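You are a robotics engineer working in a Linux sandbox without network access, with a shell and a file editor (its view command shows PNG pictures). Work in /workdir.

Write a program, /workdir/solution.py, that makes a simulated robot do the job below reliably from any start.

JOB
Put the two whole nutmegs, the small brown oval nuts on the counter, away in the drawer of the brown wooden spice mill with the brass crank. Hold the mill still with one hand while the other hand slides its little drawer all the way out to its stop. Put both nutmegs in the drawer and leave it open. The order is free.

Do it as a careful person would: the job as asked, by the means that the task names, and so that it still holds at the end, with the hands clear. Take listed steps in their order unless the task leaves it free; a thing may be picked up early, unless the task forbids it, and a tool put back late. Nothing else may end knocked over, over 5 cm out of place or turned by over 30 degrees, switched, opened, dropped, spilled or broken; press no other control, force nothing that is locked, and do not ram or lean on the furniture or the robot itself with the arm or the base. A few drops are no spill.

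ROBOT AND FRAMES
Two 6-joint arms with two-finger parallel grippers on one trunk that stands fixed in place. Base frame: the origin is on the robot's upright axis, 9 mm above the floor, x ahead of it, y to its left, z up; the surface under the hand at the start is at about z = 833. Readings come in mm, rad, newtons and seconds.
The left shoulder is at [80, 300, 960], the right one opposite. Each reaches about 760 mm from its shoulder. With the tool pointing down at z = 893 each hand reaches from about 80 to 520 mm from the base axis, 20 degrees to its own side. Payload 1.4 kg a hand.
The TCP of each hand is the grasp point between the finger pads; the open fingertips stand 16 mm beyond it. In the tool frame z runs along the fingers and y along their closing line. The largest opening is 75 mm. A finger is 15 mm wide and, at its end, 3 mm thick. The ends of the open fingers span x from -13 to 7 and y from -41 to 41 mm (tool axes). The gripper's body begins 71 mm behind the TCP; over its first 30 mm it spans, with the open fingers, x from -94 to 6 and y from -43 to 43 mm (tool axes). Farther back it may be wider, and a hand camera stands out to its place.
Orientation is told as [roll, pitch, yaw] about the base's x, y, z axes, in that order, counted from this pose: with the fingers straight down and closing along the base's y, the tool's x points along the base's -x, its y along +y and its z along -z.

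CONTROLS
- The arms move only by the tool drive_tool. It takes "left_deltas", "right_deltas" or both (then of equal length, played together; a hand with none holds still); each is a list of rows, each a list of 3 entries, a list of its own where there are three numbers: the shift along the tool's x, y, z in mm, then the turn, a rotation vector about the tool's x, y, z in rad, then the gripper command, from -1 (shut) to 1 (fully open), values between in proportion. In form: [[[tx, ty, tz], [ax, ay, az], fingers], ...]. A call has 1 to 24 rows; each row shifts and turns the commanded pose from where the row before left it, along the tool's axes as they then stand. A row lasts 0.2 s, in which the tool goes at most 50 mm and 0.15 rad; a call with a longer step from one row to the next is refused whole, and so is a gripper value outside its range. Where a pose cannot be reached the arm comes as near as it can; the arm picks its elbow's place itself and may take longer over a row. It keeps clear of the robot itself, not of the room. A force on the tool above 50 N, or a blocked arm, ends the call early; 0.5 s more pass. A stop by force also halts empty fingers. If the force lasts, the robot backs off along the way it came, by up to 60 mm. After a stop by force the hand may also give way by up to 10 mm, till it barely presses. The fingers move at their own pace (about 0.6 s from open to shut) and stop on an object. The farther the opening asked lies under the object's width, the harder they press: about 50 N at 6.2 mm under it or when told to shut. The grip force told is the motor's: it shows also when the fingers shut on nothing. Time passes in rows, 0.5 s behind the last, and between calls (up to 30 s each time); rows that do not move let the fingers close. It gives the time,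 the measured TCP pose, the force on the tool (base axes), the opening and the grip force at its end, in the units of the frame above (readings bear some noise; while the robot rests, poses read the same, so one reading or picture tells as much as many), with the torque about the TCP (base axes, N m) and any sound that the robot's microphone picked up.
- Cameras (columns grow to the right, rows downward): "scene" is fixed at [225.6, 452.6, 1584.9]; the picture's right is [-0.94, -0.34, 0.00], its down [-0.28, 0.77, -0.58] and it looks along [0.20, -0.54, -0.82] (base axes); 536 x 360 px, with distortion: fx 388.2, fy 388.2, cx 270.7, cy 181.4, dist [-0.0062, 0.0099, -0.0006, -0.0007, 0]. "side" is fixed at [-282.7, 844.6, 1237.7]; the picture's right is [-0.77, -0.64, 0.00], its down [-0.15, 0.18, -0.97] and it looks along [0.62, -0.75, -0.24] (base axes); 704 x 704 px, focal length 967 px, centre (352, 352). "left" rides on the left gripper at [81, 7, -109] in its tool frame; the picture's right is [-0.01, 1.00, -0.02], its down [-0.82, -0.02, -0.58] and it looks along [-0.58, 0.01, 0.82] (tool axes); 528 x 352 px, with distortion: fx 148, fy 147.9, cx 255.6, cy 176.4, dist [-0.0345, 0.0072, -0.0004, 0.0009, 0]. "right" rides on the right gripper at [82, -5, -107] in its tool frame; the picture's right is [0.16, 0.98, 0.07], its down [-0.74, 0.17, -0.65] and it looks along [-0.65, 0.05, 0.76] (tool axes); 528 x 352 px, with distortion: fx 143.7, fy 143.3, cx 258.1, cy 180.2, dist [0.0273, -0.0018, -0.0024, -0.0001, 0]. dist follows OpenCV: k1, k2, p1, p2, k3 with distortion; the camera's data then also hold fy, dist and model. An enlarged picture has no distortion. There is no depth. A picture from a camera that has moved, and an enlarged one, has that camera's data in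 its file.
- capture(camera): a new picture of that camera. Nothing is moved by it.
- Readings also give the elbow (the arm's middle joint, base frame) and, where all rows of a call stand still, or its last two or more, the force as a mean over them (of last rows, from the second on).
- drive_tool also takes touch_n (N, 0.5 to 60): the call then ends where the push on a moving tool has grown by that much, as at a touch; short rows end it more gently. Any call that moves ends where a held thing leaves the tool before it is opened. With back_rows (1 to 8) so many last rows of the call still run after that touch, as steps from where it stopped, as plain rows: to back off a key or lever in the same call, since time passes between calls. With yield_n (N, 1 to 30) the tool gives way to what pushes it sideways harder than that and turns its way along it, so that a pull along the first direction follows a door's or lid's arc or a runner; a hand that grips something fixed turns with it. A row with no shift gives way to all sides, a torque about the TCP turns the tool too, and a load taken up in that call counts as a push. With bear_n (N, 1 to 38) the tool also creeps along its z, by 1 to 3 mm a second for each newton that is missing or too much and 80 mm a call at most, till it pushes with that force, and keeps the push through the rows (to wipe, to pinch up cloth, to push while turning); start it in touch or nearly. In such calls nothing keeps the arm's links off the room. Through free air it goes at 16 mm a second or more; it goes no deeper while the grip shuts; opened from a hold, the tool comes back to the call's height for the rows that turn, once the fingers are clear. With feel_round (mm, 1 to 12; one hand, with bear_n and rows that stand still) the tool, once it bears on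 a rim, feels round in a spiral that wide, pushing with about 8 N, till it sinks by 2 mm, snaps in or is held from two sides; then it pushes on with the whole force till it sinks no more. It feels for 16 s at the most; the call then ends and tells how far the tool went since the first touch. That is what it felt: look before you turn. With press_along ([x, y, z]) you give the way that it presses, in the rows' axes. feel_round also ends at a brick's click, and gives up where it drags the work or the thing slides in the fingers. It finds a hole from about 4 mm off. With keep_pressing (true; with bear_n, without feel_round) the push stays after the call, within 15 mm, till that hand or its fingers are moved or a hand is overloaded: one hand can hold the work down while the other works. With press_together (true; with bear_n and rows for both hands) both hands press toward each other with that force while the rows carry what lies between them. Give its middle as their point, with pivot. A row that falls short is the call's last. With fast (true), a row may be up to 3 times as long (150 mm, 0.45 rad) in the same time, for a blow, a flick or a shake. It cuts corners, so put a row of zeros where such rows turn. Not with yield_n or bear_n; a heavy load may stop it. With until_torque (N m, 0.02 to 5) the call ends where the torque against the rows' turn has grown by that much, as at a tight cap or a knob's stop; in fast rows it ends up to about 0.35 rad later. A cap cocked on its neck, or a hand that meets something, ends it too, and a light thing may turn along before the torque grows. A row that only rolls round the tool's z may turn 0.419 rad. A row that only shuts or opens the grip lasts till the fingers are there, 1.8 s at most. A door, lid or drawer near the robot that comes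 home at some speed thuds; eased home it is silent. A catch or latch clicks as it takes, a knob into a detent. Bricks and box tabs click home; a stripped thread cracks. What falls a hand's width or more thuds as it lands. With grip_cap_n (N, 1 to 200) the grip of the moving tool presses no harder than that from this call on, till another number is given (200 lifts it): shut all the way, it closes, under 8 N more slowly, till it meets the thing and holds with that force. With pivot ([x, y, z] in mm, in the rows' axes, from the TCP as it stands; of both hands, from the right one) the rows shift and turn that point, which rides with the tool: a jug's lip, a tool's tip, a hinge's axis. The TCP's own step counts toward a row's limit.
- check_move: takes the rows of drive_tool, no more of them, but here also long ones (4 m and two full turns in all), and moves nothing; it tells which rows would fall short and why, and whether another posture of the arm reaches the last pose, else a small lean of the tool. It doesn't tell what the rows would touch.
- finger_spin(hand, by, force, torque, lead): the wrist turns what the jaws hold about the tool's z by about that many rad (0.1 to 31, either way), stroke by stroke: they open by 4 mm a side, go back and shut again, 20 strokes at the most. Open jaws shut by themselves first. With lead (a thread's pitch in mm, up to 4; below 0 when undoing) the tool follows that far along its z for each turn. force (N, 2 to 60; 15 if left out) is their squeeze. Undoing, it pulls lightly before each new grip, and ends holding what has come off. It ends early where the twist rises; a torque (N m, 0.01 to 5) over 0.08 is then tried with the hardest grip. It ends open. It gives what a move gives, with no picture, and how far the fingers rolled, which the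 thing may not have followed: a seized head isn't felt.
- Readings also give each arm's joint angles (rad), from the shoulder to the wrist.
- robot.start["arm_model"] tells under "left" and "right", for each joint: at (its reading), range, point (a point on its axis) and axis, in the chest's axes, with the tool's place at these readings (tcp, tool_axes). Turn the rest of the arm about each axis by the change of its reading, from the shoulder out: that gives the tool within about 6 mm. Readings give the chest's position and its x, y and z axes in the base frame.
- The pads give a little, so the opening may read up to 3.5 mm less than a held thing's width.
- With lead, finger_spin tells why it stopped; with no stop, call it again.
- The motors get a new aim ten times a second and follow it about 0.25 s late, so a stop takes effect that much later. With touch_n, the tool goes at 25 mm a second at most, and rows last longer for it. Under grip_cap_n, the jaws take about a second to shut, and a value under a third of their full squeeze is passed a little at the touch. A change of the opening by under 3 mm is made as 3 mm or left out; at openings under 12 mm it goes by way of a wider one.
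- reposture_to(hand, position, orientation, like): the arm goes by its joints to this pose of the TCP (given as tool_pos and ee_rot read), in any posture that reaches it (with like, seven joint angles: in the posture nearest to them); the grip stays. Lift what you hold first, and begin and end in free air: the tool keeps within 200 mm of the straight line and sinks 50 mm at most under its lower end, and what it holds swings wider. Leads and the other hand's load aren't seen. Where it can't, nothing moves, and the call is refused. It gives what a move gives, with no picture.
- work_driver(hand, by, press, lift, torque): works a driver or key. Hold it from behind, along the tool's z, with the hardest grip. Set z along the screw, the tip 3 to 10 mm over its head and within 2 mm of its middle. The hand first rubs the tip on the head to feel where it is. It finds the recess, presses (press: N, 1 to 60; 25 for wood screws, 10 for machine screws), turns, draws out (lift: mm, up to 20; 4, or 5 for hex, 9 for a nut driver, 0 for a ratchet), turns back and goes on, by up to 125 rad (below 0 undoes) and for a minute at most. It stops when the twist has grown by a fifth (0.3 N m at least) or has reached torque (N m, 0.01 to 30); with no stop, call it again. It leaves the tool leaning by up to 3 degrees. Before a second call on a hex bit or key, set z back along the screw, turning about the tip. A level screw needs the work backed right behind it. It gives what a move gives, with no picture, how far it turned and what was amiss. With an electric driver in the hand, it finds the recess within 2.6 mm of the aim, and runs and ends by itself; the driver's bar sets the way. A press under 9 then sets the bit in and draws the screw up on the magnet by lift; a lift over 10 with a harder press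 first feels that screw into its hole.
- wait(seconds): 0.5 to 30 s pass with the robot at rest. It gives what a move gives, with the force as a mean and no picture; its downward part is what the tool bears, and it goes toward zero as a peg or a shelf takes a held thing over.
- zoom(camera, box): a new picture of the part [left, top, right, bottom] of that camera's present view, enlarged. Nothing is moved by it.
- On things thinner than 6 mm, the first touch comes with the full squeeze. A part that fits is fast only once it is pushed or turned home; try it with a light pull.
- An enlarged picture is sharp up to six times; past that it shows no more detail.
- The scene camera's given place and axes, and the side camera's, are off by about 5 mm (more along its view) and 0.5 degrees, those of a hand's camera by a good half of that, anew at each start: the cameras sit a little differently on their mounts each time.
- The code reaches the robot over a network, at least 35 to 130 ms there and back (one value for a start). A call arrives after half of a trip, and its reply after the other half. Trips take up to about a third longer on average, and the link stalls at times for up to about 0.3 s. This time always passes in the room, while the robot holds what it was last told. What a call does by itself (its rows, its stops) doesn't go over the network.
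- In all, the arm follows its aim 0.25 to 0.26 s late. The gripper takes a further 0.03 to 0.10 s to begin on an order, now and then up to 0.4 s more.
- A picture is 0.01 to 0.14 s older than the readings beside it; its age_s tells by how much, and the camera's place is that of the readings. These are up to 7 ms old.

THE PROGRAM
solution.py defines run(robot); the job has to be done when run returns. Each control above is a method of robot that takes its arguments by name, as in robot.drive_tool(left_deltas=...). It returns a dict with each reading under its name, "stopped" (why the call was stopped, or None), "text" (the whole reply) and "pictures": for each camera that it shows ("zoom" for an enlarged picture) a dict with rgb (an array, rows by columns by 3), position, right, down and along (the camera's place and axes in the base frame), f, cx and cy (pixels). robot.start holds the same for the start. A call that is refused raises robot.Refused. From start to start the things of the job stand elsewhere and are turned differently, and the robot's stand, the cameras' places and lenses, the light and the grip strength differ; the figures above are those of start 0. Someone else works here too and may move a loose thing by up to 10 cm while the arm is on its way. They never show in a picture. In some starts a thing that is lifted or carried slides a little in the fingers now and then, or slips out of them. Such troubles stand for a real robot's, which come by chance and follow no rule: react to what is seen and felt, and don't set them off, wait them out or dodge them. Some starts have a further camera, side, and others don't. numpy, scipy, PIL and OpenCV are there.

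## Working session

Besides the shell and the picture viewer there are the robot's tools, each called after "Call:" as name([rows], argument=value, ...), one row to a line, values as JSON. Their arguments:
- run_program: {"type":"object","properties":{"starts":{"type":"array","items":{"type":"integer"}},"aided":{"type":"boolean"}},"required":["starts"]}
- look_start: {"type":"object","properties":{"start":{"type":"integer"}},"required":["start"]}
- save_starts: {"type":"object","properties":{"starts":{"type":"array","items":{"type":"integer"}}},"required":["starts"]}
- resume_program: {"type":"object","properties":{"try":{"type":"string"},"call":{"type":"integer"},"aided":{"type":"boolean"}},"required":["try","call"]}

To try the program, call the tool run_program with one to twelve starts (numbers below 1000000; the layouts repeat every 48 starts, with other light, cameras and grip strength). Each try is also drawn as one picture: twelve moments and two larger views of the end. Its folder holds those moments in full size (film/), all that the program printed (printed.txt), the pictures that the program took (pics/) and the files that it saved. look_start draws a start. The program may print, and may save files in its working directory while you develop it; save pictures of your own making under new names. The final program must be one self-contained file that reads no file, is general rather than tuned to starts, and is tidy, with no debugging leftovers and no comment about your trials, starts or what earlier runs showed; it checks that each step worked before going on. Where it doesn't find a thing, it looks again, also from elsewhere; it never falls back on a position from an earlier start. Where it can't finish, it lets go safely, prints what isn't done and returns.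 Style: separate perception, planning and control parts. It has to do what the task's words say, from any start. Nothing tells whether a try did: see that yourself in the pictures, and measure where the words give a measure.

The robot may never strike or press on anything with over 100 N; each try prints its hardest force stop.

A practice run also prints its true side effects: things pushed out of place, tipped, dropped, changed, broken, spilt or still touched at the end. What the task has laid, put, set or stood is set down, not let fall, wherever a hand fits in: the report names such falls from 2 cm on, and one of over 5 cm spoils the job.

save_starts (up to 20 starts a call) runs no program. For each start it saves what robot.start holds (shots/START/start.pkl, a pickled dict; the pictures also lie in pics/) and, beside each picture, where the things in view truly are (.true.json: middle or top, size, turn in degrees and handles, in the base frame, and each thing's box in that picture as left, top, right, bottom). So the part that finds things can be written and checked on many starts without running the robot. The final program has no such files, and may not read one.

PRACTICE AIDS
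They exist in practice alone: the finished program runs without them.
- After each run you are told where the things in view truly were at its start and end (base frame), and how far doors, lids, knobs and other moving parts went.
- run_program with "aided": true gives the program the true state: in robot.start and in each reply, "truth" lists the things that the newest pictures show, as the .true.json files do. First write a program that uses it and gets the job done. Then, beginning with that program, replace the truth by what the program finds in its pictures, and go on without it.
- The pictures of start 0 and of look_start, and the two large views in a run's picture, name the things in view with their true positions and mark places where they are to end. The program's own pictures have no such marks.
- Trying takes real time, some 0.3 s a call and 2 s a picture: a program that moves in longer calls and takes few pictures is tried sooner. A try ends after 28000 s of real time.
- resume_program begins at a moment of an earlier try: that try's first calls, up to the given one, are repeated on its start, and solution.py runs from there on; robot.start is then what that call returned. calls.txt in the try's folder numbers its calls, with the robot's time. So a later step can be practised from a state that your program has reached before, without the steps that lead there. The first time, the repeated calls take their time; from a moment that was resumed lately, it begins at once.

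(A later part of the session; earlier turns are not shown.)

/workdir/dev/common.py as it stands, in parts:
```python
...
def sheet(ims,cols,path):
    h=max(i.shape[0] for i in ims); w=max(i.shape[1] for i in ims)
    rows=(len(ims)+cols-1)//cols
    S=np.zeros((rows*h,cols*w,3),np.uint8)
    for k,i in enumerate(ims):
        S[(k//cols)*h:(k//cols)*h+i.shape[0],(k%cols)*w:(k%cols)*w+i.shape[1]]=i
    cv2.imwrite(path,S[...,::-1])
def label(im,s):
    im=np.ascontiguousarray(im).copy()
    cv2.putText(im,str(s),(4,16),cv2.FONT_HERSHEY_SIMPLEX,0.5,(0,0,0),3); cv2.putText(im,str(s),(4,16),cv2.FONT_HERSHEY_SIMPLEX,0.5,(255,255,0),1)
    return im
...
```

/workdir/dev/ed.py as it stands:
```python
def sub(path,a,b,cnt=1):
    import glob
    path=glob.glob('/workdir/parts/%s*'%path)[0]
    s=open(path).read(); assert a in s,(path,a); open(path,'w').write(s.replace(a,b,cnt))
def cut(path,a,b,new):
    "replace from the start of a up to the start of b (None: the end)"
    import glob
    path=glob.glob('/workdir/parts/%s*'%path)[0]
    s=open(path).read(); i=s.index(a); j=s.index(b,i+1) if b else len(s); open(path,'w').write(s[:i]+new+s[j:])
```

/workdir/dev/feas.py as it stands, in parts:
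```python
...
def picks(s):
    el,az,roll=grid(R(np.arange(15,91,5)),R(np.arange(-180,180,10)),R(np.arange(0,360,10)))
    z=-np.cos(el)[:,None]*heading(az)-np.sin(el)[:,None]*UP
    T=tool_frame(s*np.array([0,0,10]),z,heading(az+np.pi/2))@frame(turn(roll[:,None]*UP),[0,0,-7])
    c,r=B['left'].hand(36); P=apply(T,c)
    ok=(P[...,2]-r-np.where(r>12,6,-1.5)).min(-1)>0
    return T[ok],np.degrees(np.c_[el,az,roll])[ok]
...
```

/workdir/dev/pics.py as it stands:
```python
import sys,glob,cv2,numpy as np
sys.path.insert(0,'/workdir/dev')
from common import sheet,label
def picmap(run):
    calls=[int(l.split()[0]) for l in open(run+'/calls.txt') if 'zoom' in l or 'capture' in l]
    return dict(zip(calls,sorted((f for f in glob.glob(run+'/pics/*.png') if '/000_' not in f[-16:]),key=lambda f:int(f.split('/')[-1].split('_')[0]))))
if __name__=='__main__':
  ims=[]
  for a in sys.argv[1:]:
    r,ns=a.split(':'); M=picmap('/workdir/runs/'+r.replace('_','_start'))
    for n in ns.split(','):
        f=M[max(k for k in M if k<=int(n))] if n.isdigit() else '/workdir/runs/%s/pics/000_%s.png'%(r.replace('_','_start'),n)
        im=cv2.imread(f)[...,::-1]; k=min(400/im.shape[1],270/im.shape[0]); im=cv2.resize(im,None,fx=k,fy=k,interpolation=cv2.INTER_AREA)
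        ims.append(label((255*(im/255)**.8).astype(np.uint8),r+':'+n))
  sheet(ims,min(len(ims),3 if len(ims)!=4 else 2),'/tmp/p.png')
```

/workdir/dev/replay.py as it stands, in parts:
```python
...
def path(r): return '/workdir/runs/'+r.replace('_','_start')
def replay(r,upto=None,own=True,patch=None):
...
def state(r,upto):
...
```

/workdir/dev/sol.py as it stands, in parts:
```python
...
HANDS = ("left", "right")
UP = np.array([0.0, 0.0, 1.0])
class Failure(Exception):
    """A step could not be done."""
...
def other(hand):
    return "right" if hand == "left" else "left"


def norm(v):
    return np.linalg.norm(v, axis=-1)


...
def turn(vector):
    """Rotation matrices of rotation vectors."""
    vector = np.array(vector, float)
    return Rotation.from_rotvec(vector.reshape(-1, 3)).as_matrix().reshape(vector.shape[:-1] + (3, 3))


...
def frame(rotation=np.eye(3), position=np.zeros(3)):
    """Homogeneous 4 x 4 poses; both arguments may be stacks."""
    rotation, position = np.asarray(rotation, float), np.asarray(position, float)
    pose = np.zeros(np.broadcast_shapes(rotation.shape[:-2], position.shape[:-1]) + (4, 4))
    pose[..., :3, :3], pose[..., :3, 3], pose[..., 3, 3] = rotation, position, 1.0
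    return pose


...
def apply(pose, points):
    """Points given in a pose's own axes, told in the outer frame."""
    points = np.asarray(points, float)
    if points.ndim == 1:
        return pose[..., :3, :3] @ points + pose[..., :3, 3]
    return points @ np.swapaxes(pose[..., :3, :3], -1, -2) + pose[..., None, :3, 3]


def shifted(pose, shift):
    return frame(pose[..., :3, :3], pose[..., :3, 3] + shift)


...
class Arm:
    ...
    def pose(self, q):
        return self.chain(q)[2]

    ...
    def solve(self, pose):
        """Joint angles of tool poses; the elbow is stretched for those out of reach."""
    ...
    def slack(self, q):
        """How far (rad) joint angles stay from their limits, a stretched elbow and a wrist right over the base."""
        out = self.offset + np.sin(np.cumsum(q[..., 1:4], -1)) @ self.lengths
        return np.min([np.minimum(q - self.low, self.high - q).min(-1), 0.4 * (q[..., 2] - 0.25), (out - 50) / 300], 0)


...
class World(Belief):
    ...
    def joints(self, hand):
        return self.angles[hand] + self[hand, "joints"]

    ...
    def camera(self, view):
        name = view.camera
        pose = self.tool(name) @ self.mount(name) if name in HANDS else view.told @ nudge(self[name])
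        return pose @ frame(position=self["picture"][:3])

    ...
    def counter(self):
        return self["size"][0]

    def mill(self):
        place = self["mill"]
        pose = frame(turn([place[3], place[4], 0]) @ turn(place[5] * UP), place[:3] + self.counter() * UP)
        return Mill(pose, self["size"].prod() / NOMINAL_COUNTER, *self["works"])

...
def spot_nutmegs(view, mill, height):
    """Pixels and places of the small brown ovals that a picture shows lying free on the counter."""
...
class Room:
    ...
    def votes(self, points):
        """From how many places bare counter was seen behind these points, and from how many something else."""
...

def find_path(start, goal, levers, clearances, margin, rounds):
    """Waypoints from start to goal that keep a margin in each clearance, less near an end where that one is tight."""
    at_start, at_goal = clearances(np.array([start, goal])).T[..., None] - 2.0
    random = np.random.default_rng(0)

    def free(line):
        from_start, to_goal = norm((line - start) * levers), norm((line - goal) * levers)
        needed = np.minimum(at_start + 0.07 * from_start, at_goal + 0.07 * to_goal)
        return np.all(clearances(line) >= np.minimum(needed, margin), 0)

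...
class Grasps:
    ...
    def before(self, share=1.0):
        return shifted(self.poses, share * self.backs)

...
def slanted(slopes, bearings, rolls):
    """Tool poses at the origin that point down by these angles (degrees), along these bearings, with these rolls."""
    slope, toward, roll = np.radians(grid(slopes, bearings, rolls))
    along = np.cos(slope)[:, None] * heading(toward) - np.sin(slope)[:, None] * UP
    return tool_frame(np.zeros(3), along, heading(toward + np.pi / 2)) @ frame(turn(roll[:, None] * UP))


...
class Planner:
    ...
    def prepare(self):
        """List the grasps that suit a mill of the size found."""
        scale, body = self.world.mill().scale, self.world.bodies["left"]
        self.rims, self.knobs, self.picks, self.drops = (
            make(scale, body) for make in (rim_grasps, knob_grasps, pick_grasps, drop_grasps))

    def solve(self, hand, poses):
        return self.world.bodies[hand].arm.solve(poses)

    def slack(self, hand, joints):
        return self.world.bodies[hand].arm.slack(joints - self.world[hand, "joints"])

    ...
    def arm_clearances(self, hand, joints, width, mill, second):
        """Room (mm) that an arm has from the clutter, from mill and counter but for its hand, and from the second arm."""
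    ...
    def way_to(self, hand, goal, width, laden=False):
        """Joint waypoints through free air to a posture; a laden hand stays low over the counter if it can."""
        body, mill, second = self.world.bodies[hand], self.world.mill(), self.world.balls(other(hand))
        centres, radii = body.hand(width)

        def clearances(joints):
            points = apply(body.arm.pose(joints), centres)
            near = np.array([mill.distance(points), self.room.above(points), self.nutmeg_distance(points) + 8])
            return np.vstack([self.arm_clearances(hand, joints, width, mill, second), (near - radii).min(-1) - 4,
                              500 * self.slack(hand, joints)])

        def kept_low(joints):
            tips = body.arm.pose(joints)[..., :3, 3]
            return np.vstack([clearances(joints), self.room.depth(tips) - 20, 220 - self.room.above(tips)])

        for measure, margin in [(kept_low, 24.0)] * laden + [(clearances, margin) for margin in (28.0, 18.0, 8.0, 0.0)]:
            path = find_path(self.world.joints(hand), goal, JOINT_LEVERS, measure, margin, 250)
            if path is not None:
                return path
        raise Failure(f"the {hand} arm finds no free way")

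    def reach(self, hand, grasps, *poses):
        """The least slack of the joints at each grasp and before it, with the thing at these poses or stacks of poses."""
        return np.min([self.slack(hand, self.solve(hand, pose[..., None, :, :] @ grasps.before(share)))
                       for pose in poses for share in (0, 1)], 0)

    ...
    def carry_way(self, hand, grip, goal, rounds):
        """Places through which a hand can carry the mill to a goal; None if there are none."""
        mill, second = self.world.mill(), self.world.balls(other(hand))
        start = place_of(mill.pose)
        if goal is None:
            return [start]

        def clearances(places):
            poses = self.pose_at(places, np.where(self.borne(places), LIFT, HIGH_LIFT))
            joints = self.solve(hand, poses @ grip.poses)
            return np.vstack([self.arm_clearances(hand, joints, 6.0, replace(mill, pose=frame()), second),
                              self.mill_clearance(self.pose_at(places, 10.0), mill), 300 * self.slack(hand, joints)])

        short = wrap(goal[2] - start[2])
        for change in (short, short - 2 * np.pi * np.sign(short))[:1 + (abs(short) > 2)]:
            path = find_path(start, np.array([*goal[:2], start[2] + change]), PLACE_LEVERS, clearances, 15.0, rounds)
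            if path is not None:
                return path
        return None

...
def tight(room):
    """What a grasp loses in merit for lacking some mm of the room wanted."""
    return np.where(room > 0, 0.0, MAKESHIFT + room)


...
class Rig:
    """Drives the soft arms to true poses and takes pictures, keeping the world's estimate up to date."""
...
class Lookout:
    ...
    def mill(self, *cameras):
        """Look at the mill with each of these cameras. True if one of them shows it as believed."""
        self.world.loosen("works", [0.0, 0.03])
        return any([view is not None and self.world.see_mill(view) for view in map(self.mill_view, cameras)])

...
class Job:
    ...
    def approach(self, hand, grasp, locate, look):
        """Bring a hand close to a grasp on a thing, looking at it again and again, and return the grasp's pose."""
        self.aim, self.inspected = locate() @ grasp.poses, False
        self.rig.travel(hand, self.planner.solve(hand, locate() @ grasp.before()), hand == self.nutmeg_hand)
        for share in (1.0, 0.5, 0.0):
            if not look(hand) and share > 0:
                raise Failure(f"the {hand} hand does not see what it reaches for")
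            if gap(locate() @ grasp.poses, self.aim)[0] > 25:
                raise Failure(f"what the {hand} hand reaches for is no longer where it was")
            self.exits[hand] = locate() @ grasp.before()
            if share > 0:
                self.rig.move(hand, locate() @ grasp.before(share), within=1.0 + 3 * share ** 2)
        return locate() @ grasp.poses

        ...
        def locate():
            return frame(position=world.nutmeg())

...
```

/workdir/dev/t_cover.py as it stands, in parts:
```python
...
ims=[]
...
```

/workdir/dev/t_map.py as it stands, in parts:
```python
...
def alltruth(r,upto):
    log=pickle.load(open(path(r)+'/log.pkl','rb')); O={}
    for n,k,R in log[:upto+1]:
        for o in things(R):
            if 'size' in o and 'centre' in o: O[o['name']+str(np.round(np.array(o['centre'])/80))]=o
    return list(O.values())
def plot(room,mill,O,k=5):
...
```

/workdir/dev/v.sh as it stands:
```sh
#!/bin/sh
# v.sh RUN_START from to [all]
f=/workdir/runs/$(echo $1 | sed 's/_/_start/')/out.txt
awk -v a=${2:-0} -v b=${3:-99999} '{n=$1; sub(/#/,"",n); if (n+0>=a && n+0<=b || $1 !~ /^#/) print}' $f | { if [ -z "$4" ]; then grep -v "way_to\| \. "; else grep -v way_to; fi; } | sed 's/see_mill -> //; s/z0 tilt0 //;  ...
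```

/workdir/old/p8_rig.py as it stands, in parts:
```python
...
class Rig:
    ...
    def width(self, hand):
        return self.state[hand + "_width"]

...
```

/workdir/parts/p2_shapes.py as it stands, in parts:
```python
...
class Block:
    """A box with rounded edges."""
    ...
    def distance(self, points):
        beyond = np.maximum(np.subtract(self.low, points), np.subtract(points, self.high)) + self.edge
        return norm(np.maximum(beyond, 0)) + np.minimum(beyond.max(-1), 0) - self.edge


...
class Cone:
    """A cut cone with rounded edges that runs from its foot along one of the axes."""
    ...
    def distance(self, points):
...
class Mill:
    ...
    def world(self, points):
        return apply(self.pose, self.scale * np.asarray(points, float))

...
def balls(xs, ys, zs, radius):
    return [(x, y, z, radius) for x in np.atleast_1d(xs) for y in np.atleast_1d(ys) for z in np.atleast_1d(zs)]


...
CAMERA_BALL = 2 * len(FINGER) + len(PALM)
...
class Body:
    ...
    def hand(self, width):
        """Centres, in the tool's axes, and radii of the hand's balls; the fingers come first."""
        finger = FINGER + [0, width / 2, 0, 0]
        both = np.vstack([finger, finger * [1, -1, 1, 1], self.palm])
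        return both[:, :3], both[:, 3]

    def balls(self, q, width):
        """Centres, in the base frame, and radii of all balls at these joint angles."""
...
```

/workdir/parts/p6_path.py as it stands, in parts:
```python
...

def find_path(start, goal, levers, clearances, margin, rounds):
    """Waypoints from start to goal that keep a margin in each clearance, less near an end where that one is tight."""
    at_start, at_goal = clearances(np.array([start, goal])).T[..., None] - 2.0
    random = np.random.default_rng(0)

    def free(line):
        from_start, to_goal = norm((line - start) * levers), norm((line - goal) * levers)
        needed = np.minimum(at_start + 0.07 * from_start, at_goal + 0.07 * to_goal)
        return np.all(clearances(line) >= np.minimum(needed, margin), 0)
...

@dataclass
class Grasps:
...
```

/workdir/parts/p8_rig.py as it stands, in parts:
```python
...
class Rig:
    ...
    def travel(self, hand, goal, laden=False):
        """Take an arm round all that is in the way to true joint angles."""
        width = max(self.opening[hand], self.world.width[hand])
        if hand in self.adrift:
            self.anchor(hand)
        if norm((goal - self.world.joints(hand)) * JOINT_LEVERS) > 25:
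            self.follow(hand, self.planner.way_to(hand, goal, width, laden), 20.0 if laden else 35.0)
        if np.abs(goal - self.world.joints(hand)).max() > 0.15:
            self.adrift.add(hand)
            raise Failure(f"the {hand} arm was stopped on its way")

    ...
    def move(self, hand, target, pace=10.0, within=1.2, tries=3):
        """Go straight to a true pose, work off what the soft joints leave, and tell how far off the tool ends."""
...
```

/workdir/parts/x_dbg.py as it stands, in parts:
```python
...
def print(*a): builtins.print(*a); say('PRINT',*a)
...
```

```bash
cd /workdir && dev/v.sh 019_28803 72 112 all | cut -c1-150; python dev/pics.py 019_28803:85,87; cat dev/t_near.py
```

```text
 #72  l n5 t110 [445.4 403.3 1119.8] F [5.9 1.5 -7.1] w 5.6 52 
 #73  l n1 t111 [445.3 402.8 1120] F [3.4 0.6 -9.9] w 5.6 53 
 #74  l n1 t111 [445 403.4 1119.9] F [5.4 0.8 -7.1] w 5.6 53 
 #75  l n1 t112 [445.4 402 1117.3] F [0.2 -0.2 -12.4] w 5.6 53 
 #75 1.6 mm 0.4 
 #76  l n4 t114 [443.9 402.5 1109] F [-0.1 -0.6 -12.1] w 5.6 53 
 #76 2.4 mm 0.5 
 #77  l n12 t116 [442.6 402.6 1106.2] F [2 -0.1 -5.2] w 5.6 53 
 #78  l n13 t120 [441.9 402.2 1104.5] F [2.7 1.3 2.5] w 5.6 53 
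 #79  l n1 t120 [441.9 402.2 1104.4] F [1.9 1.2 1.8] w 5.6 52 
 #80 left 163/0.97 
 #81 scene 125/0.99 
 #82 side 148/0.76 
 #82 pull_drawer ['right']
 #83  l n13 t124 [441.3 402.3 1101.9] F [2.3 0.2 12.2] w 5.6 53 
 #83 approach right merit -0.5 z[0.4 0.9 -0.3] y[-0.5 -0.1 -0.9]
 #84  r n20 t129 [476.9 219 1022.8] F [-12.7 -17.3 1.8] w 39.2 0 
 #85 right 139/0.95 
 #86  r n7 t131 [473.3 222.7 1023.6] F [-5.8 -17.5 8.4] w 39.2 1 
 #86 44.3 mm 9.2 
 #87 right 166/0.97 
 #88 ! r n8 t133 [471.9 217 1015.7] F [1.3 1.2 2.7] w 39.2 0 stops so far: 1, the hardest at 50 N | stopped in row 6 (right hand): the force on the to
#88 PRINT Setback: stopped in row 6 (right hand): the force on the tool passed its limit at 50 N (the readings are from after the stop); the commanded
#88 recover 
 #92 ! r n1 t137 [474.2 221.5 1028.2] F [0.9 0.6 -0.2] w 39.2 0 stops so far: 1, the hardest at 50 N
 #93 ! r n3 t139 [474.2 221.4 1028.2] F [0.7 0.2 -0.2] w 48.8 0 stops so far: 1, the hardest at 50 N
 #94 ! r n7 t140 [448.2 255.4 1044.8] F [0.1 -1.2 1.7] w 48.8 0 stops so far: 1, the hardest at 50 N
 #94 0.9 mm 0.2 
 #94 answer_pull -> 0.0 
 #95 scene 119/1.00 
 #96 side 143/0.74 
 #97 left 164/0.98 
 #98 right 175/0.97 
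 #99 ! r n20 t146 [232.4 -253.4 1033.2] F [1.5 1.7 1.8] w 48.8 0 stops so far: 1, the hardest at 50 N
 #103 scene 119/1.00 
 #103 right 269/0.97 
 #103 left 165/0.98 
 #103 side 144/0.75 
 #103 see_drawer -> -0.0 
#103 open_drawer 
 #103 opening -> l m0.0 n1 d0 t0 
 #103 take_mill 
 #103 pull_drawer ['right']
 #103 approach right merit -0.7 z[0.9 0.4 -0.3] y[0.2 0.1 1]
 #104 ! r n20 t153 [435.8 260.1 1042] F [-3.2 -6 -0.5] w 39.2 0 stops so far: 1, the hardest at 50 N
 #105 right 143/0.86 
 #106 ! r n1 t154 [437.4 260.5 1042.2] F [0.5 -1.6 2.2] w 39.2 0 stops so far: 1, the hardest at 50 N
 #106 3.5 mm 0.5 
 #107 right 145/0.90 
 #108 ! r n5 t156 [446.6 280.7 1033.4] F [-4.9 -10.3 0.3] w 39.2 0 stops so far: 1, the hardest at 50 N
 #108 1.5 mm 0.3 
 #109 right 140/0.91 
 #110 ! r n6 t158 [458.1 297.3 1029.9] F [-4.8 -7.2 -1.3] w 39.2 0 stops so far: 1, the hardest at 50 N
 #111 ! r n1 t159 [458.1 298.2 1030.5] F [-3.5 -6.7 -0.8] w 39.2 0 stops so far: 1, the hardest at 50 N
 #111 1.2 mm 0.1 
 #112 ! r n3 t161 [457.8 298.5 1029.9] F [-1.2 -3.7 0.7] w 22.0 53 stops so far: 1, the hardest at 50 N
"which balls of a hand are nearest which mill parts after calls"
import sys; sys.path.insert(0,'/workdir/dev')
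from replay import *
r,ns=sys.argv[1].split(':'); ns=[int(n) for n in ns.split(',')]; h=sys.argv[2]
def patch(S):
    f=S.Rig.take
    def g(s,st):
        f(s,st)
        if S.SPY and len(S.SPY.log)-1 in ns:
            w=s.world; m=w.mill(); c,rad=w.balls(h); out=[]
            for name in S.MILL:
                d=m.distance(c,[n for n in S.MILL if n!=name])-rad; k=d.argmin()
                if d[k]<10: out.append('%s %.1f ball%d%s at%s'%(name,d[k],k,np.round(S.apply(S.inverse(w.tool(h)),c[k])),np.round(m.local(c[k]))))
            T=S.inverse(m.pose)@w.tool(h)
            print(len(S.SPY.log)-1,'nut',np.round(m.local(S.apply(w.tool(h),S.IN_HAND))),'z',np.round(T[:3,2],2),'y',np.round(T[:3,1],2),'F',np.round(s.force(h)@m.pose[:3,:3],1),'; '.join(out),[round(o['now'],1) for o in S.things(st) if o['name']=='spice mill drawer' and 'now' in o])
    S.Rig.take=g
replay(r,max(ns),patch=patch)
```

```bash
cd /workdir && python dev/pics.py 019_28803:85,87; cp /tmp/p.png /tmp/p1.png; ls runs/019_start28803/film | head -20; cat > dev/t_where.py <<'E'
"map with both arms' balls from above"
import sys; sys.path.insert(0,'/workdir/dev')
from t_map import *
r,n=sys.argv[1].split(':'); job=state(r,int(n)); import sol as S
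w=job.world; room=job.planner.room; k=5
im=plot(room,w.mill(),alltruth(r,int(n))).copy()
P=lambda p:(int((220.5-(p[1]-room.origin[1])/10)*k)-15*k,int((130.5-(p[0]-room.origin[0])/10)*k)-20*k)
for h in S.HANDS:
    c,rad=w.balls(h)
    for p,q in zip(c,rad): cv2.circle(im,P(p),int(q*k/10),(0,0,255) if p[2]-q>w.counter() else (255,0,255),1)
    print(h,job.planner.arm_clearances(h,w.joints(h)[None],w.width[h],w.mill(),w.balls(S.other(h))).ravel().round(),'lowest',(c[:,2]-rad)[:S.CAMERA_BALL+8].min()-w.counter(),'lead',(job.rig.command[h]-w.angles[h]).round(2))
for p in w.mill().world([[60,60,0],[60,-60,0],[-60,60,0],[-60,-60,0],[75,0,0]]): cv2.circle(im,P(p),3,(0,0,0),-1)
for p in job.planner.nutmegs: cv2.circle(im,P(p),5,(150,70,0),-1)
sheet([im],1,'/tmp/p.png')
E
python dev/t_where.py 019_28803:86; python - <<'E'
import cv2,numpy as np,glob
a=cv2.imread('/tmp/p1.png'); b=cv2.imread('/tmp/p.png'); c=cv2.imread(sorted(glob.glob('/workdir/runs/019_start28803/pics/*scene.png'))[0])
W=b.shape[1]; top=np.hstack([cv2.resize(x,(x.shape[1]*300//x.shape[0],300)) for x in (a,c)]); top=cv2.resize(top,(W,top.shape[0]*W//top.shape[1]))
cv2.imwrite('/tmp/p.png',np.vstack([top,b]))
E
```

```text
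00_0s.png
01_19s.png
02_38s.png
03_76s.png
04_98s.png
05_124s.png
06_146s.png
07_182s.png
08_219s.png
09_277s.png
10_332s.png
11_419s.png
left [ 96.  51. 287. 101.] lowest 118.332209107111 lead [ 0.    0.04  0.05  0.15 -0.02  0.02]
right [ 85. 117. 142. 101.] lowest -0.7477417041180843 lead [ 0.05  0.06 -0.01 -0.19 -0.11 -0.03]
```

View /tmp/p.png

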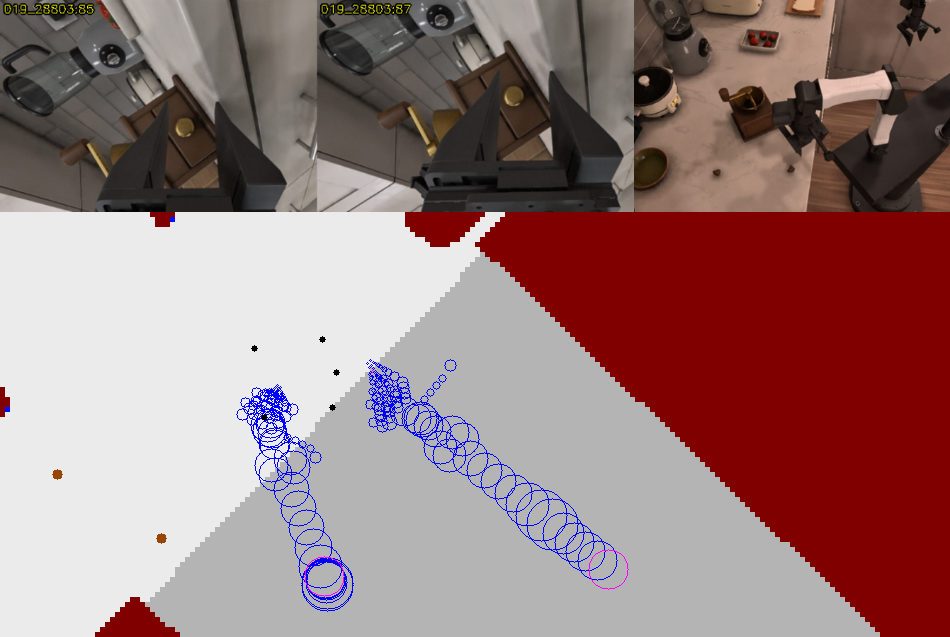

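```bash
cd /workdir && cat > dev/t_lead.py <<'E'
"joint lag at the end of free travels; and how paths fare with a steeper growth of clearance"
import sys; sys.path.insert(0,'/workdir/dev')
from replay import *
import time,inspect
L=[];R=[]
def patch(S):
    f=S.Rig.follow
    def g(s,h,*a,**k):
        f(s,h,*a,**k); L.append(np.abs(s.command[h]-s.world.angles[h]))
    S.Rig.follow=g
    src=open('/workdir/parts/p6_path.py').read(); src=src[src.index('def find_path'):src.index('@dataclass')].replace('0.07','(0.04+margin/150)').replace('find_path','find2')
    exec(src,S.__dict__); fp=S.find_path
    def h(*a):
        t=time.time(); p=fp(*a); t1=time.time()
        if len(a[0])==6:
            q=S.find2(*a); ln=lambda p:-1 if p is None else S.norm(np.diff(p,axis=0)*a[2]).sum()
            R.append((a[4],ln(p),ln(q),t1-t,time.time()-t1))
        return p
    S.find_path=h
for r in sys.argv[1:]: replay(r,patch=patch)
L=np.array(L); R=np.array(R); np.set_printoptions(precision=3); print(len(L),np.sort(L,0)[-5:])
for m in np.unique(R[:,0]):
    r=R[R[:,0]==m]; b=(r[:,1]>0)&(r[:,2]>0); print(m,len(r),'found',(r[:,1]>0).sum(),(r[:,2]>0).sum(),'len',r[b,1].mean(),r[b,2].mean(),'time',r[:,3].sum(),r[:,4].sum())
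E
(python dev/t_lead.py 019_28803 019_4807 019_38411 2>&1 | grep -v Setback > /tmp/a.txt &  python dev/t_lead.py 019_43220 019_48028 2>&1 | grep -v Setback >/tmp/b.txt; wait); cat /tmp/a.txt /tmp/b.txt
```

```text
62 [[0.012 0.015 0.021 0.016 0.012 0.015]
 [0.014 0.018 0.022 0.017 0.014 0.018]
 [0.016 0.02  0.023 0.021 0.014 0.019]
 [0.016 0.022 0.023 0.024 0.015 0.021]
 [0.019 0.041 0.035 0.078 0.032 0.026]]
24.0 6 found 4 3 len 400.511005383821 396.35456997996016 time 8.01524043083191 9.809476137161255
28.0 52 found 52 52 len 684.8931557609284 679.8565188686011 time 8.398064851760864 9.455585241317749
46 [[0.009 0.015 0.021 0.016 0.012 0.013]
 [0.009 0.015 0.026 0.017 0.013 0.014]
 [0.01  0.018 0.027 0.019 0.013 0.016]
 [0.015 0.02  0.032 0.034 0.017 0.018]
 [0.028 0.02  0.037 0.041 0.035 0.03 ]]
24.0 6 found 6 6 len 404.17627481491417 416.0399018605867 time 1.7351040840148926 3.2544658184051514
28.0 36 found 36 36 len 672.526153967219 680.4408942279638 time 9.697189331054688 8.440613031387329
```

```bash
cd /workdir && python - <<'E'
import sys; sys.path.insert(0,'dev')
from ed import *
sub('p6','def find_path(start, goal, levers, clearances, margin, rounds):','def find_path(start, goal, levers, clearances, margin, growth, rounds):')
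sub('p6','''"""Waypoints from start to goal that keep a margin in each clearance, less near an end where that one is tight."""''','''"""Waypoints from start to goal that keep a margin in each clearance; from a tight end it grows at a given rate."""''')
sub('p6','at_start + 0.07 * from_start, at_goal + 0.07 * to_goal','at_start + growth * from_start, at_goal + growth * to_goal')
sub('p7','JOINT_LEVERS, measure, margin, 250)','JOINT_LEVERS, measure, margin, margin / 100, 250)')
sub('p7','PLACE_LEVERS, clearances, 15.0, rounds)','PLACE_LEVERS, clearances, 15.0, 0.07, rounds)')
sub('p7','[(kept_low, 24.0)] * laden','[(kept_low, 20.0)] * laden')
sub('p8','''        if np.abs(goal - self.world.joints(hand)).max() > 0.15:
            self.adrift.add(hand)
            raise Failure(f"the {hand} arm was stopped on its way")''','''            if np.abs(goal - self.world.joints(hand)).max() > 0.06:
                self.adrift.add(hand)
                raise Failure(f"the {hand} arm was held up on its way")''')
sub('p9b','''            if share > 0:
                self.rig.move(hand, locate() @ grasp.before(share), within=1.0 + 3 * share ** 2)
''','''            if share > 0 and self.rig.move(hand, locate() @ grasp.before(share), within=1.0 + 3 * share ** 2) > 15:
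                raise Failure(f"the {hand} hand was held up on its approach")
''')
E
grep -n "def travel" -A11 parts/p8_rig.py
cat > /tmp/t2.py <<'E'
import sys; sys.path.insert(0,'/workdir/dev')
from replay import *
job=state('018_135',158)
from lib import *
P,w=job.planner,job.world; h='left'; B=w.bodies[h]; a=B.arm
print(a.low,a.high,a.lengths,a.base,a.centre,a.offset,w[h,'joints'])
c,r=B.hand(0.)
for sl in (5,10,15,20,25,30,40):
  out=[]
  for yaw in (0,15,30,45):
    T=slanted([sl],[yaw],np.arange(0,360,6.))@frame(position=[-4,0,-14])
    ok=((apply(T,c)[...,2]+3-r)[:,r>3].min(1)>2); T=T[ok]; best=0
    for d in np.arange(650,850,3.):
        q=a.solve(shifted(T,np.array([a.base[0]+d,a.base[1],w.counter()+3])))
        if len(T) and (a.slack(q)>0.01).any(): best=d
    out.append(best)
  print(sl,out)
E
python /tmp/t2.py
```

```text
125:    def travel(self, hand, goal, laden=False):
126-        """Take an arm round all that is in the way to true joint angles."""
127-        width = max(self.opening[hand], self.world.width[hand])
128-        if hand in self.adrift:
129-            self.anchor(hand)
130-        if norm((goal - self.world.joints(hand)) * JOINT_LEVERS) > 25:
131-            self.follow(hand, self.planner.way_to(hand, goal, width, laden), 20.0 if laden else 35.0)
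132-            if np.abs(goal - self.world.joints(hand)).max() > 0.06:
133-                self.adrift.add(hand)
134-                raise Failure(f"the {hand} arm was held up on its way")
135-
136-    def trace(self, hand, poses, pace):
[-3.02 -1.54  0.   -1.3  -1.54 -2.06] [2.58 2.06 2.81 1.78 1.54 2.06] [264.04 252.25  73.94] [ 60.2 300.  960.1] [ -44.06    0.09 -166.32] 20.000247498519236 [ 0.01  0.    0.   -0.    0.03  0.  ]
5 [0, 0, 0, 0]
10 [0, 0, 0, 0]
15 [0, 0, 0, 0]
20 [0, 0, 0, 0]
25 [np.float64(731.0), np.float64(737.0), np.float64(728.0), np.float64(701.0)]
30 [np.float64(725.0), np.float64(734.0), np.float64(722.0), np.float64(692.0)]
40 [np.float64(701.0), np.float64(707.0), np.float64(686.0), np.float64(653.0)]
```

```bash
cd /workdir && cat > dev/t_far3.py <<'E'
import sys; sys.path.insert(0,'/workdir/dev')
from t_map import *
for a in sys.argv[1:]:
  r,n=a.split(':'); job=state(r,int(n))
  from lib import *
  P,w=job.planner,job.world; O=[o for o in alltruth(r,int(n)) if abs(o['foot_top_z'][0]-w.counter())<30 and 'mill' not in o['name'] and 'nutmeg' not in o['name'] and max(o['size'][:2])<300]
  N=min((o for o in alltruth(r,int(n)) if o['name']=='nutmeg'),key=lambda o:norm(o['centre']-P.nutmegs[0])); err=P.nutmegs[0]-N['centre']
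  def true(p):
    D=[]
    for o in O:
        l=(p-err-o['centre'])@turn(np.radians(o['yaw'])*UP); s=np.array(o['size'])/2
        D.append(Block(-s,s).distance(l) if 'box' in o['name'] else Cone((0,0,-s[2]),2,2*s[2],(s[0],s[0])).distance(l))
    return np.array(D)
  nut=P.nutmegs[0]; P.prepare()
  for h in HANDS:
    place=frame(position=nut); sl=P.reach(h,P.picks,place); g=P.picks[sl>0]; sl=sl[sl>0]
    if not len(g): continue
    tools=np.array([place@g.before(s) for s in (0,1)]); q=P.solve(h,tools)
    c=P.arm_clearances(h,q,g.width,w.mill(),None).min(1)
    C,R=w.bodies[h].balls(q,g.width); T=(true(C)-R).min(1); t=T.min((0,2))
    print(a,h,len(g))
    for k in list(np.argsort(-c.min(0))[:3])+list(np.argsort(-t)[:3]):
        o,b=np.unravel_index(T[:,k].argmin(),T[:,k].shape)
        print('  map',c[:,k].round(),'true %.0f'%t[k],O[o]['name'],b-CAMERA_BALL,'slack %.2f merit %.1f'%(sl[k],g.merit[k]),'z',g.poses[k,:3,2],'y',g.poses[k,:3,1])
E
python dev/t_far3.py 018_163:197 018_173:145 2>&1 | grep -v Setb
```

```text
018_163:197 left 13
  map [ -9. 196.   4.] true 9 honey jar 0 slack 0.07 merit -3.2 z [ 0.78 -0.45 -0.42] y [ 0.04  0.72 -0.69]
  map [-16. 182.   2.] true -3 honey jar -24 slack 0.01 merit -2.7 z [ 0.77 -0.44 -0.46] y [0.64 0.52 0.57]
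  map [-21. 231.  12.] true -10 honey jar -32 slack 0.08 merit -3.0 z [ 0.58 -0.69 -0.42] y [0.7  0.17 0.69]
  map [ -9. 196.   4.] true 9 honey jar 0 slack 0.07 merit -3.2 z [ 0.78 -0.45 -0.42] y [ 0.04  0.72 -0.69]
  map [-16. 182.   2.] true -3 honey jar -24 slack 0.01 merit -2.7 z [ 0.77 -0.44 -0.46] y [0.64 0.52 0.57]
  map [-21. 231.  12.] true -10 honey jar -32 slack 0.08 merit -3.0 z [ 0.58 -0.69 -0.42] y [0.7  0.17 0.69]
018_163:197 right 12
  map [-20.  46.   4.] true -31 honey jar -3 slack 0.04 merit -2.8 z [ 0.83  0.3  -0.46] y [0.11 0.73 0.68]
  map [-21.  48.  -8.] true -33 honey jar -3 slack 0.11 merit -3.0 z [ 0.85  0.31 -0.42] y [0.08 0.71 0.69]
  map [-23.  41.  -8.] true -39 honey jar -1 slack 0.06 merit -3.0 z [ 0.78  0.45 -0.42] y [-0.04  0.72  0.69]
  map [-34.  42.  13.] true -24 honey jar -6 slack 0.07 merit -3.2 z [ 0.58  0.69 -0.42] y [-0.7   0.17 -0.69]
  map [-42.  71.  25.] true -25 honey jar -6 slack 0.04 merit -2.8 z [ 0.77  0.44 -0.46] y [-0.63  0.38 -0.68]
  map [-39.  70.   4.] true -25 honey jar -6 slack 0.05 merit -2.8 z [ 0.87  0.15 -0.46] y [0.24 0.69 0.68]
018_173:145 left 323
  map [-22. 110.  75.] true -1 bottle of fish sauce -32 slack 0.01 merit -1.7 z [ 0.64 -0.37 -0.68] y [0.76 0.45 0.47]
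  map [-23.  66.  57.] true 14 can of green lentils -6 slack 0.01 merit -1.8 z [ 0.74  0.   -0.68] y [-0.43  0.77 -0.47]
  map [-23. 159.  24.] true -37 can of green lentils 0 slack 0.05 merit -2.7 z [ 0.65 -0.54 -0.54] y [ 0.1   0.76 -0.65]
  map [-30. 179.  14.] true 18 can of green lentils -6 slack 0.07 merit -2.4 z [ 0.43 -0.75 -0.5 ] y [0.82 0.1  0.56]
  map [-29.  95. 193.] true 18 bottle of fish sauce 0 slack 0.05 merit -2.3 z [ 0.61 -0.35 -0.71] y [-0.69  0.2  -0.7 ]
  map [-31.  86. 146.] true 17 can of green lentils -5 slack 0.05 merit -2.4 z [ 0.66 -0.24 -0.71] y [-0.59  0.4  -0.7 ]
```

```bash
cd /workdir && python dev/t_far3.py 018_173:290 2>&1 | grep -v Setb; cat > /tmp/t3.py <<'E'
import sys; sys.path.insert(0,'/workdir/dev')
from t_map import *
job=state('018_173',290)
from lib import *
R=job.planner.room; w=job.world
print(w.counter(),job.planner.nutmegs,[(o['name'],o['centre'],o['size']) for o in alltruth('018_173',290) if o['name'][:3] in('can','bot','nut')])
print('     ',' '.join('%2d'%(j-110) for j in range(133,110,-1)))
for i in range(102,78,-1): print('%4d '%(i*10-300),' '.join('%2d'%t if t>=0 else ' .' for t in R.tops[i,133:110:-1]))
print([ (v.camera[0],*v.pose[:3,3].round(-1).astype(int).tolist()) for v,_ in R.sights if v.pose[0,3]>250 and v.camera in HANDS])
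E
python /tmp/t3.py 2>&1 | grep -v Setb; dev/v.sh 018_173 155 170 | cut -c1-120
```

```text
018_173:290 left 366
  map [-23. 169.  24.] true -37 can of green lentils 0 slack 0.06 merit -2.7 z [ 0.65 -0.54 -0.54] y [ 0.1   0.76 -0.65]
  map [-23. 181.   5.] true -28 can of green lentils 0 slack 0.06 merit -2.6 z [ 0.65 -0.54 -0.54] y [ 0.23  0.81 -0.54]
  map [-23. 169.  12.] true -31 can of green lentils 0 slack 0.12 merit -2.9 z [ 0.66 -0.56 -0.5 ] y [ 0.12  0.74 -0.66]
  map [-29. 103. 193.] true 20 can of green lentils -9 slack 0.07 merit -2.3 z [ 0.61 -0.35 -0.71] y [-0.69  0.2  -0.7 ]
  map [-34. 157.   3.] true 20 can of green lentils -5 slack 0.01 merit -1.2 z [ 0.61 -0.51 -0.61] y [0.71 0.69 0.14]
  map [-25. 101. 168.] true 18 can of green lentils -2 slack 0.01 merit -2.4 z [ 0.61 -0.35 -0.71] y [-0.61  0.35 -0.71]
889.9666199347639 [array([710.21, 137.81, 899.65])] [('nutmeg', [704.0, 129.0, 897.0], [24.0, 19.0, 19.0]), ('nutmeg', [433.0, 230.0, 897.0], [24.0, 19.0, 19.0]), ('can of green lentils', [545.0, 174.0, 945.0], [72.0, 72.0, 114.0]), ('bottle of fish sauce', [636.0, 45.0, 984.0], [52.0, 52.0, 193.0]), ('nutmeg', [435.0, 231.0, 956.0], [24.0, 19.0, 19.0]), ('nutmeg', [465.0, -3.0, 1004.0], [24.0, 19.0, 19.0]), ('nutmeg', [476.0, -88.0, 926.0], [24.0, 19.0, 19.0]), ('nutmeg', [485.0, -87.0, 914.0], [24.0, 19.0, 19.0])]
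      23 22 21 20 19 18 17 16 15 14 13 12 11 10  9  8  7  6  5  4  3  2  1
 720   .  .  .  .  .  .  .  .  .  .  .  .  .  .  .  .  .  .  .  .  .  .  .
 710   .  .  .  .  .  .  .  .  .  .  .  .  .  .  .  .  .  . 30 30 30  .  .
 700   .  .  .  .  .  .  .  .  .  .  .  .  .  .  .  .  . 30 30 30 30 30  .
 690   .  .  .  .  .  .  .  .  .  .  .  .  .  .  .  . 29  2 30 30 30 30  .
 680   .  .  .  .  .  .  .  .  .  .  .  .  .  .  .  .  5 30  4 30 30 30  .
 670   .  .  .  .  .  .  .  .  .  .  .  .  .  .  .  .  7 30 30 14 30 30  .
 660   .  .  .  .  .  .  .  .  .  .  .  .  .  .  . 30 30 30 16 30 30 30  .
 650   .  .  .  .  .  .  .  .  .  .  .  .  .  .  . 30 30 30 30 30 20 19  .
 640   .  .  .  .  .  .  .  .  .  .  .  .  .  .  . 29 30 29 29 29 20 16  .
 630   .  .  .  .  .  .  .  .  .  .  .  .  .  .  . 23 29 29 29 29 30  .  .
 620   .  .  .  .  .  .  .  .  .  .  .  .  .  .  .  . 29 29 29 29 30  .  .
 610   .  .  1  2  1  1  1 30  .  .  .  .  .  .  .  .  . 29 29 30  .  .  .
 600   .  .  1  3  9  2  2 30 30  .  .  .  .  .  .  .  .  .  .  .  .  .  .
 590   .  1  2 10 11 11 17 17 30  .  .  .  .  .  .  .  .  .  .  .  .  .  .
 580   .  2 11 12 13 13 18 19 19 21  .  .  .  .  .  .  .  .  .  .  .  .  .
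 570   .  2 12 13 15 16 17 18 21 30  .  .  .  .  .  .  .  .  .  .  .  .  .
 560   .  3 13 13 14 16 16 18 30 30  .  .  .  .  .  .  .  .  .  .  .  .  .
 550   . 18 20 18 18 28 26 30 30 23  .  .  .  .  .  .  .  .  .  .  .  .  .
 540   . 24 24 24 18 16 30 25 23  .  .  .  .  .  .  .  .  .  .  .  .  .  .
 530   .  . 26 26 15 16 17 16 17  .  .  .  .  .  .  .  .  .  .  .  .  .  .
 520   .  .  . 28 28 16 17 17 13  .  .  .  .  .  .  .  .  .  .  .  .  .  .
 510   .  .  .  .  1 16 11  .  .  .  .  .  .  .  .  .  .  .  .  .  .  .  .
 500   .  .  .  .  .  .  .  .  .  .  .  .  .  .  .  .  .  .  .  .  .  .  .
 490   .  .  .  .  .  .  .  .  .  .  .  .  .  .  .  .  .  .  .  .  .  .  .
[('r', 370, -190, 1320), ('l', 390, 390, 1350), ('l', 420, 130, 1340), ('l', 280, 530, 1460), ('l', 530, 450, 1390), ('l', 300, 70, 1160), ('l', 490, 500, 1150)]
 #155 scene 275/0.94 slide 64.6 [7.9 3.2 0.7] yaw1 drawer 68/67 
 #157 side NO 0/0.00 0/0.00 
 #159 left 168/0.94 slide 64.6 [7.9 3.2 0.8] yaw1 drawer 68/67 
 #161 right 218/0.85 slide 64.6 [7.9 3.3 0.8] yaw1 drawer 68/67 
 #162 chart -> [[-96.0, -84.0, 1.0]] 
 #164 left 296/0.98 slide 64.6 [7.8 3.4 1] yaw1 drawer 68/67 
 #165 chart -> [[-85.0, -63.0, 2.0]] 
#166 errand -> (array([618.9, 65.7, 898.5]), 'left', None) 
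#166 pick_nutmeg ['left']
 #167 nutmeg -> False [-85.1 -63.3 1.5] 
 #167 approach left merit -1.4 z[0.7 -0.1 -0.7] y[0.3 0.9 0.1]
 #169 nutmeg -> True [-91.2 -61.1 1.4] 
```

```bash
cd /workdir && cat > /tmp/t3.py <<'E'
import sys; sys.path.insert(0,'/workdir/dev')
from t_map import *
job=state('018_173',290)
from lib import *
R=job.planner.room; w=job.world; ims=[]
for k,(v,m) in enumerate(R.sights):
    px,pl=spot_nutmegs(v,w.mill(),w.counter())
    print(k,v.camera,[tuple(p[:2].round().astype(int).tolist()) for p in pl],end=' | ')
    for a,p in zip(px,pl):
        if norm(p[:2]-[704,129])>30 and norm(p[:2]-[433,230])>30 and len(ims)<8:
            ims.append(label(cv2.resize(cv2.getRectSubPix(v.rgb.astype(np.uint8),(60,60),tuple(a)),(220,220),interpolation=cv2.INTER_CUBIC),str(k)))
sheet(ims,4,'/tmp/p.png'); print()
for p in ([560,150],[550,180],[690,50]):
    b,c=R.votes(np.array([[*p,w.counter()+z] for z in range(0,300,20)],float)); print(p,b,c)
E
python /tmp/t3.py 2>&1 | grep -v Setb; cat dev/t_cover.py
```

```text
0 scene [(710, 138), (436, 237)] | 1 side [(704, 138), (433, 241)] | 2 scene [(710, 138), (436, 238)] | 3 side [(704, 139), (433, 241)] | 4 left [(425, 236)] | 5 right [(428, 217)] | 6 left [] | 7 right [] | 8 left [(714, 126), (444, 233)] | 9 left [(710, 125), (442, 227)] | 10 scene [(710, 138)] | 11 side [(704, 139)] | 12 left [(619, 66), (605, 47)] | 13 right [] | 14 left [(617, 67), (603, 52)] | 15 scene [(710, 138)] | 16 side [(704, 139)] | 17 left [(642, 65), (630, 45)] | 18 right [(631, 55), (645, 37)] | 19 left [] | 20 scene [(710, 138)] | 21 side [(704, 139)] | 22 left [(642, 64), (631, 44)] | 23 right [(631, 56), (646, 39)] | 24 left [(621, 43), (622, 63), (703, 136)] | 25 scene [(710, 138)] | 26 side [(704, 139)] | 27 left [(642, 64), (632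, 44)] | 28 right [(632, 57), (646, 40)] | 29 left [(708, 137)] | 30 scene [(710, 138)] | 31 side [(704, 139)] | 32 left [(643, 64), (631, 44)] | 33 right [(632, 58), (646, 40)] | 34 left [(625, 62), (623, 41), (706, 134)] | 35 scene [(710, 138)] | 36 side [(704, 139)] | 37 left [(642, 65), (631, 44)] | 38 right [(632, 58), (646, 41)] | 39 left [(706, 139), (647, 63), (628, 61)] | 
[560, 150] [0 0 0 0 0 0 1 1 2 2 1 1 1 1 0] [21 20 21 21 22 24 21 20 20  9 11 10  5  7  7]
[550, 180] [0 0 0 0 0 0 0 1 1 2 2 1 1 2 2] [15 14  8 15 17 21 24 12  8  7  8  7 11 12  5]
[690, 50] [0 1 6 6 5 5 5 3 3 3 2 1 1 1 1] [20 15 15 12 17 17 16 20 14 12  7  9 16  6 15]
"how far true things stick out of the map (rebuilt with the present code)"
from t_map import *
import re
def first_take(r):
    for l in open(path(r)+'/out.txt'):
        m=re.match(r'\s*#(\d+) open_drawer',l)
        if m: return int(m[1])
ims=[]
for r in sys.argv[1:]:
    n=first_take(r); job=state(r,n)
    from lib import *
    w,L=job.world,job.look
    sights=[(v,counter_marks(v,L.first_mill,w.counter())) for v,_ in L.sights]
    room=Room(sights,L.first_mill,w.counter(),job.planner.nutmegs); O=alltruth(r,n); out=[]
    cells=room.origin+10*np.stack(np.meshgrid(range(131),range(221),[0],indexing='ij'),-1)[:,:,0]
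    near=(np.hypot(cells[...,0]-60,abs(cells[...,1])-300)<720)&(room.depth(cells)>30); true=np.zeros(near.shape,bool)
    for o in O:
        if max(o['size'][:2])>450 or abs(o['foot_top_z'][0]-room.height)>30 or 'mill' in o['name'] or o['name']=='nutmeg': continue
        R=turn(np.radians(o['yaw'])*UP); true|=(np.abs((cells-o['centre'])@R)[...,:2]<np.array(o['size'][:2])/2+15).all(-1)
        a,z=grid(np.arange(12)*np.pi/6,[-.4,0,.2]); p=(heading(a)*o['size']/2+z[:,None]*UP*o['size'][2])@R.T+o['centre']
        p=np.vstack([p,o['centre']+UP*o['size'][2]/2]); p=p[np.hypot(p[:,0]-60,abs(p[:,1])-300)<700]
        if len(p) and room.distance(p).max()>12: out.append('%s %.0f (d%.0f)'%(o['name'][:22],room.distance(p).max(),norm((o['centre']-w.mill().pose[:3,3])[:2])))
    print(r,'ghost %d'%((room.tops>3)&near&~true).sum(),out,flush=True); ims.append(label(plot(room,w.mill(),O,4),r))
sheet(ims[:4],2,'/tmp/p.png')
```

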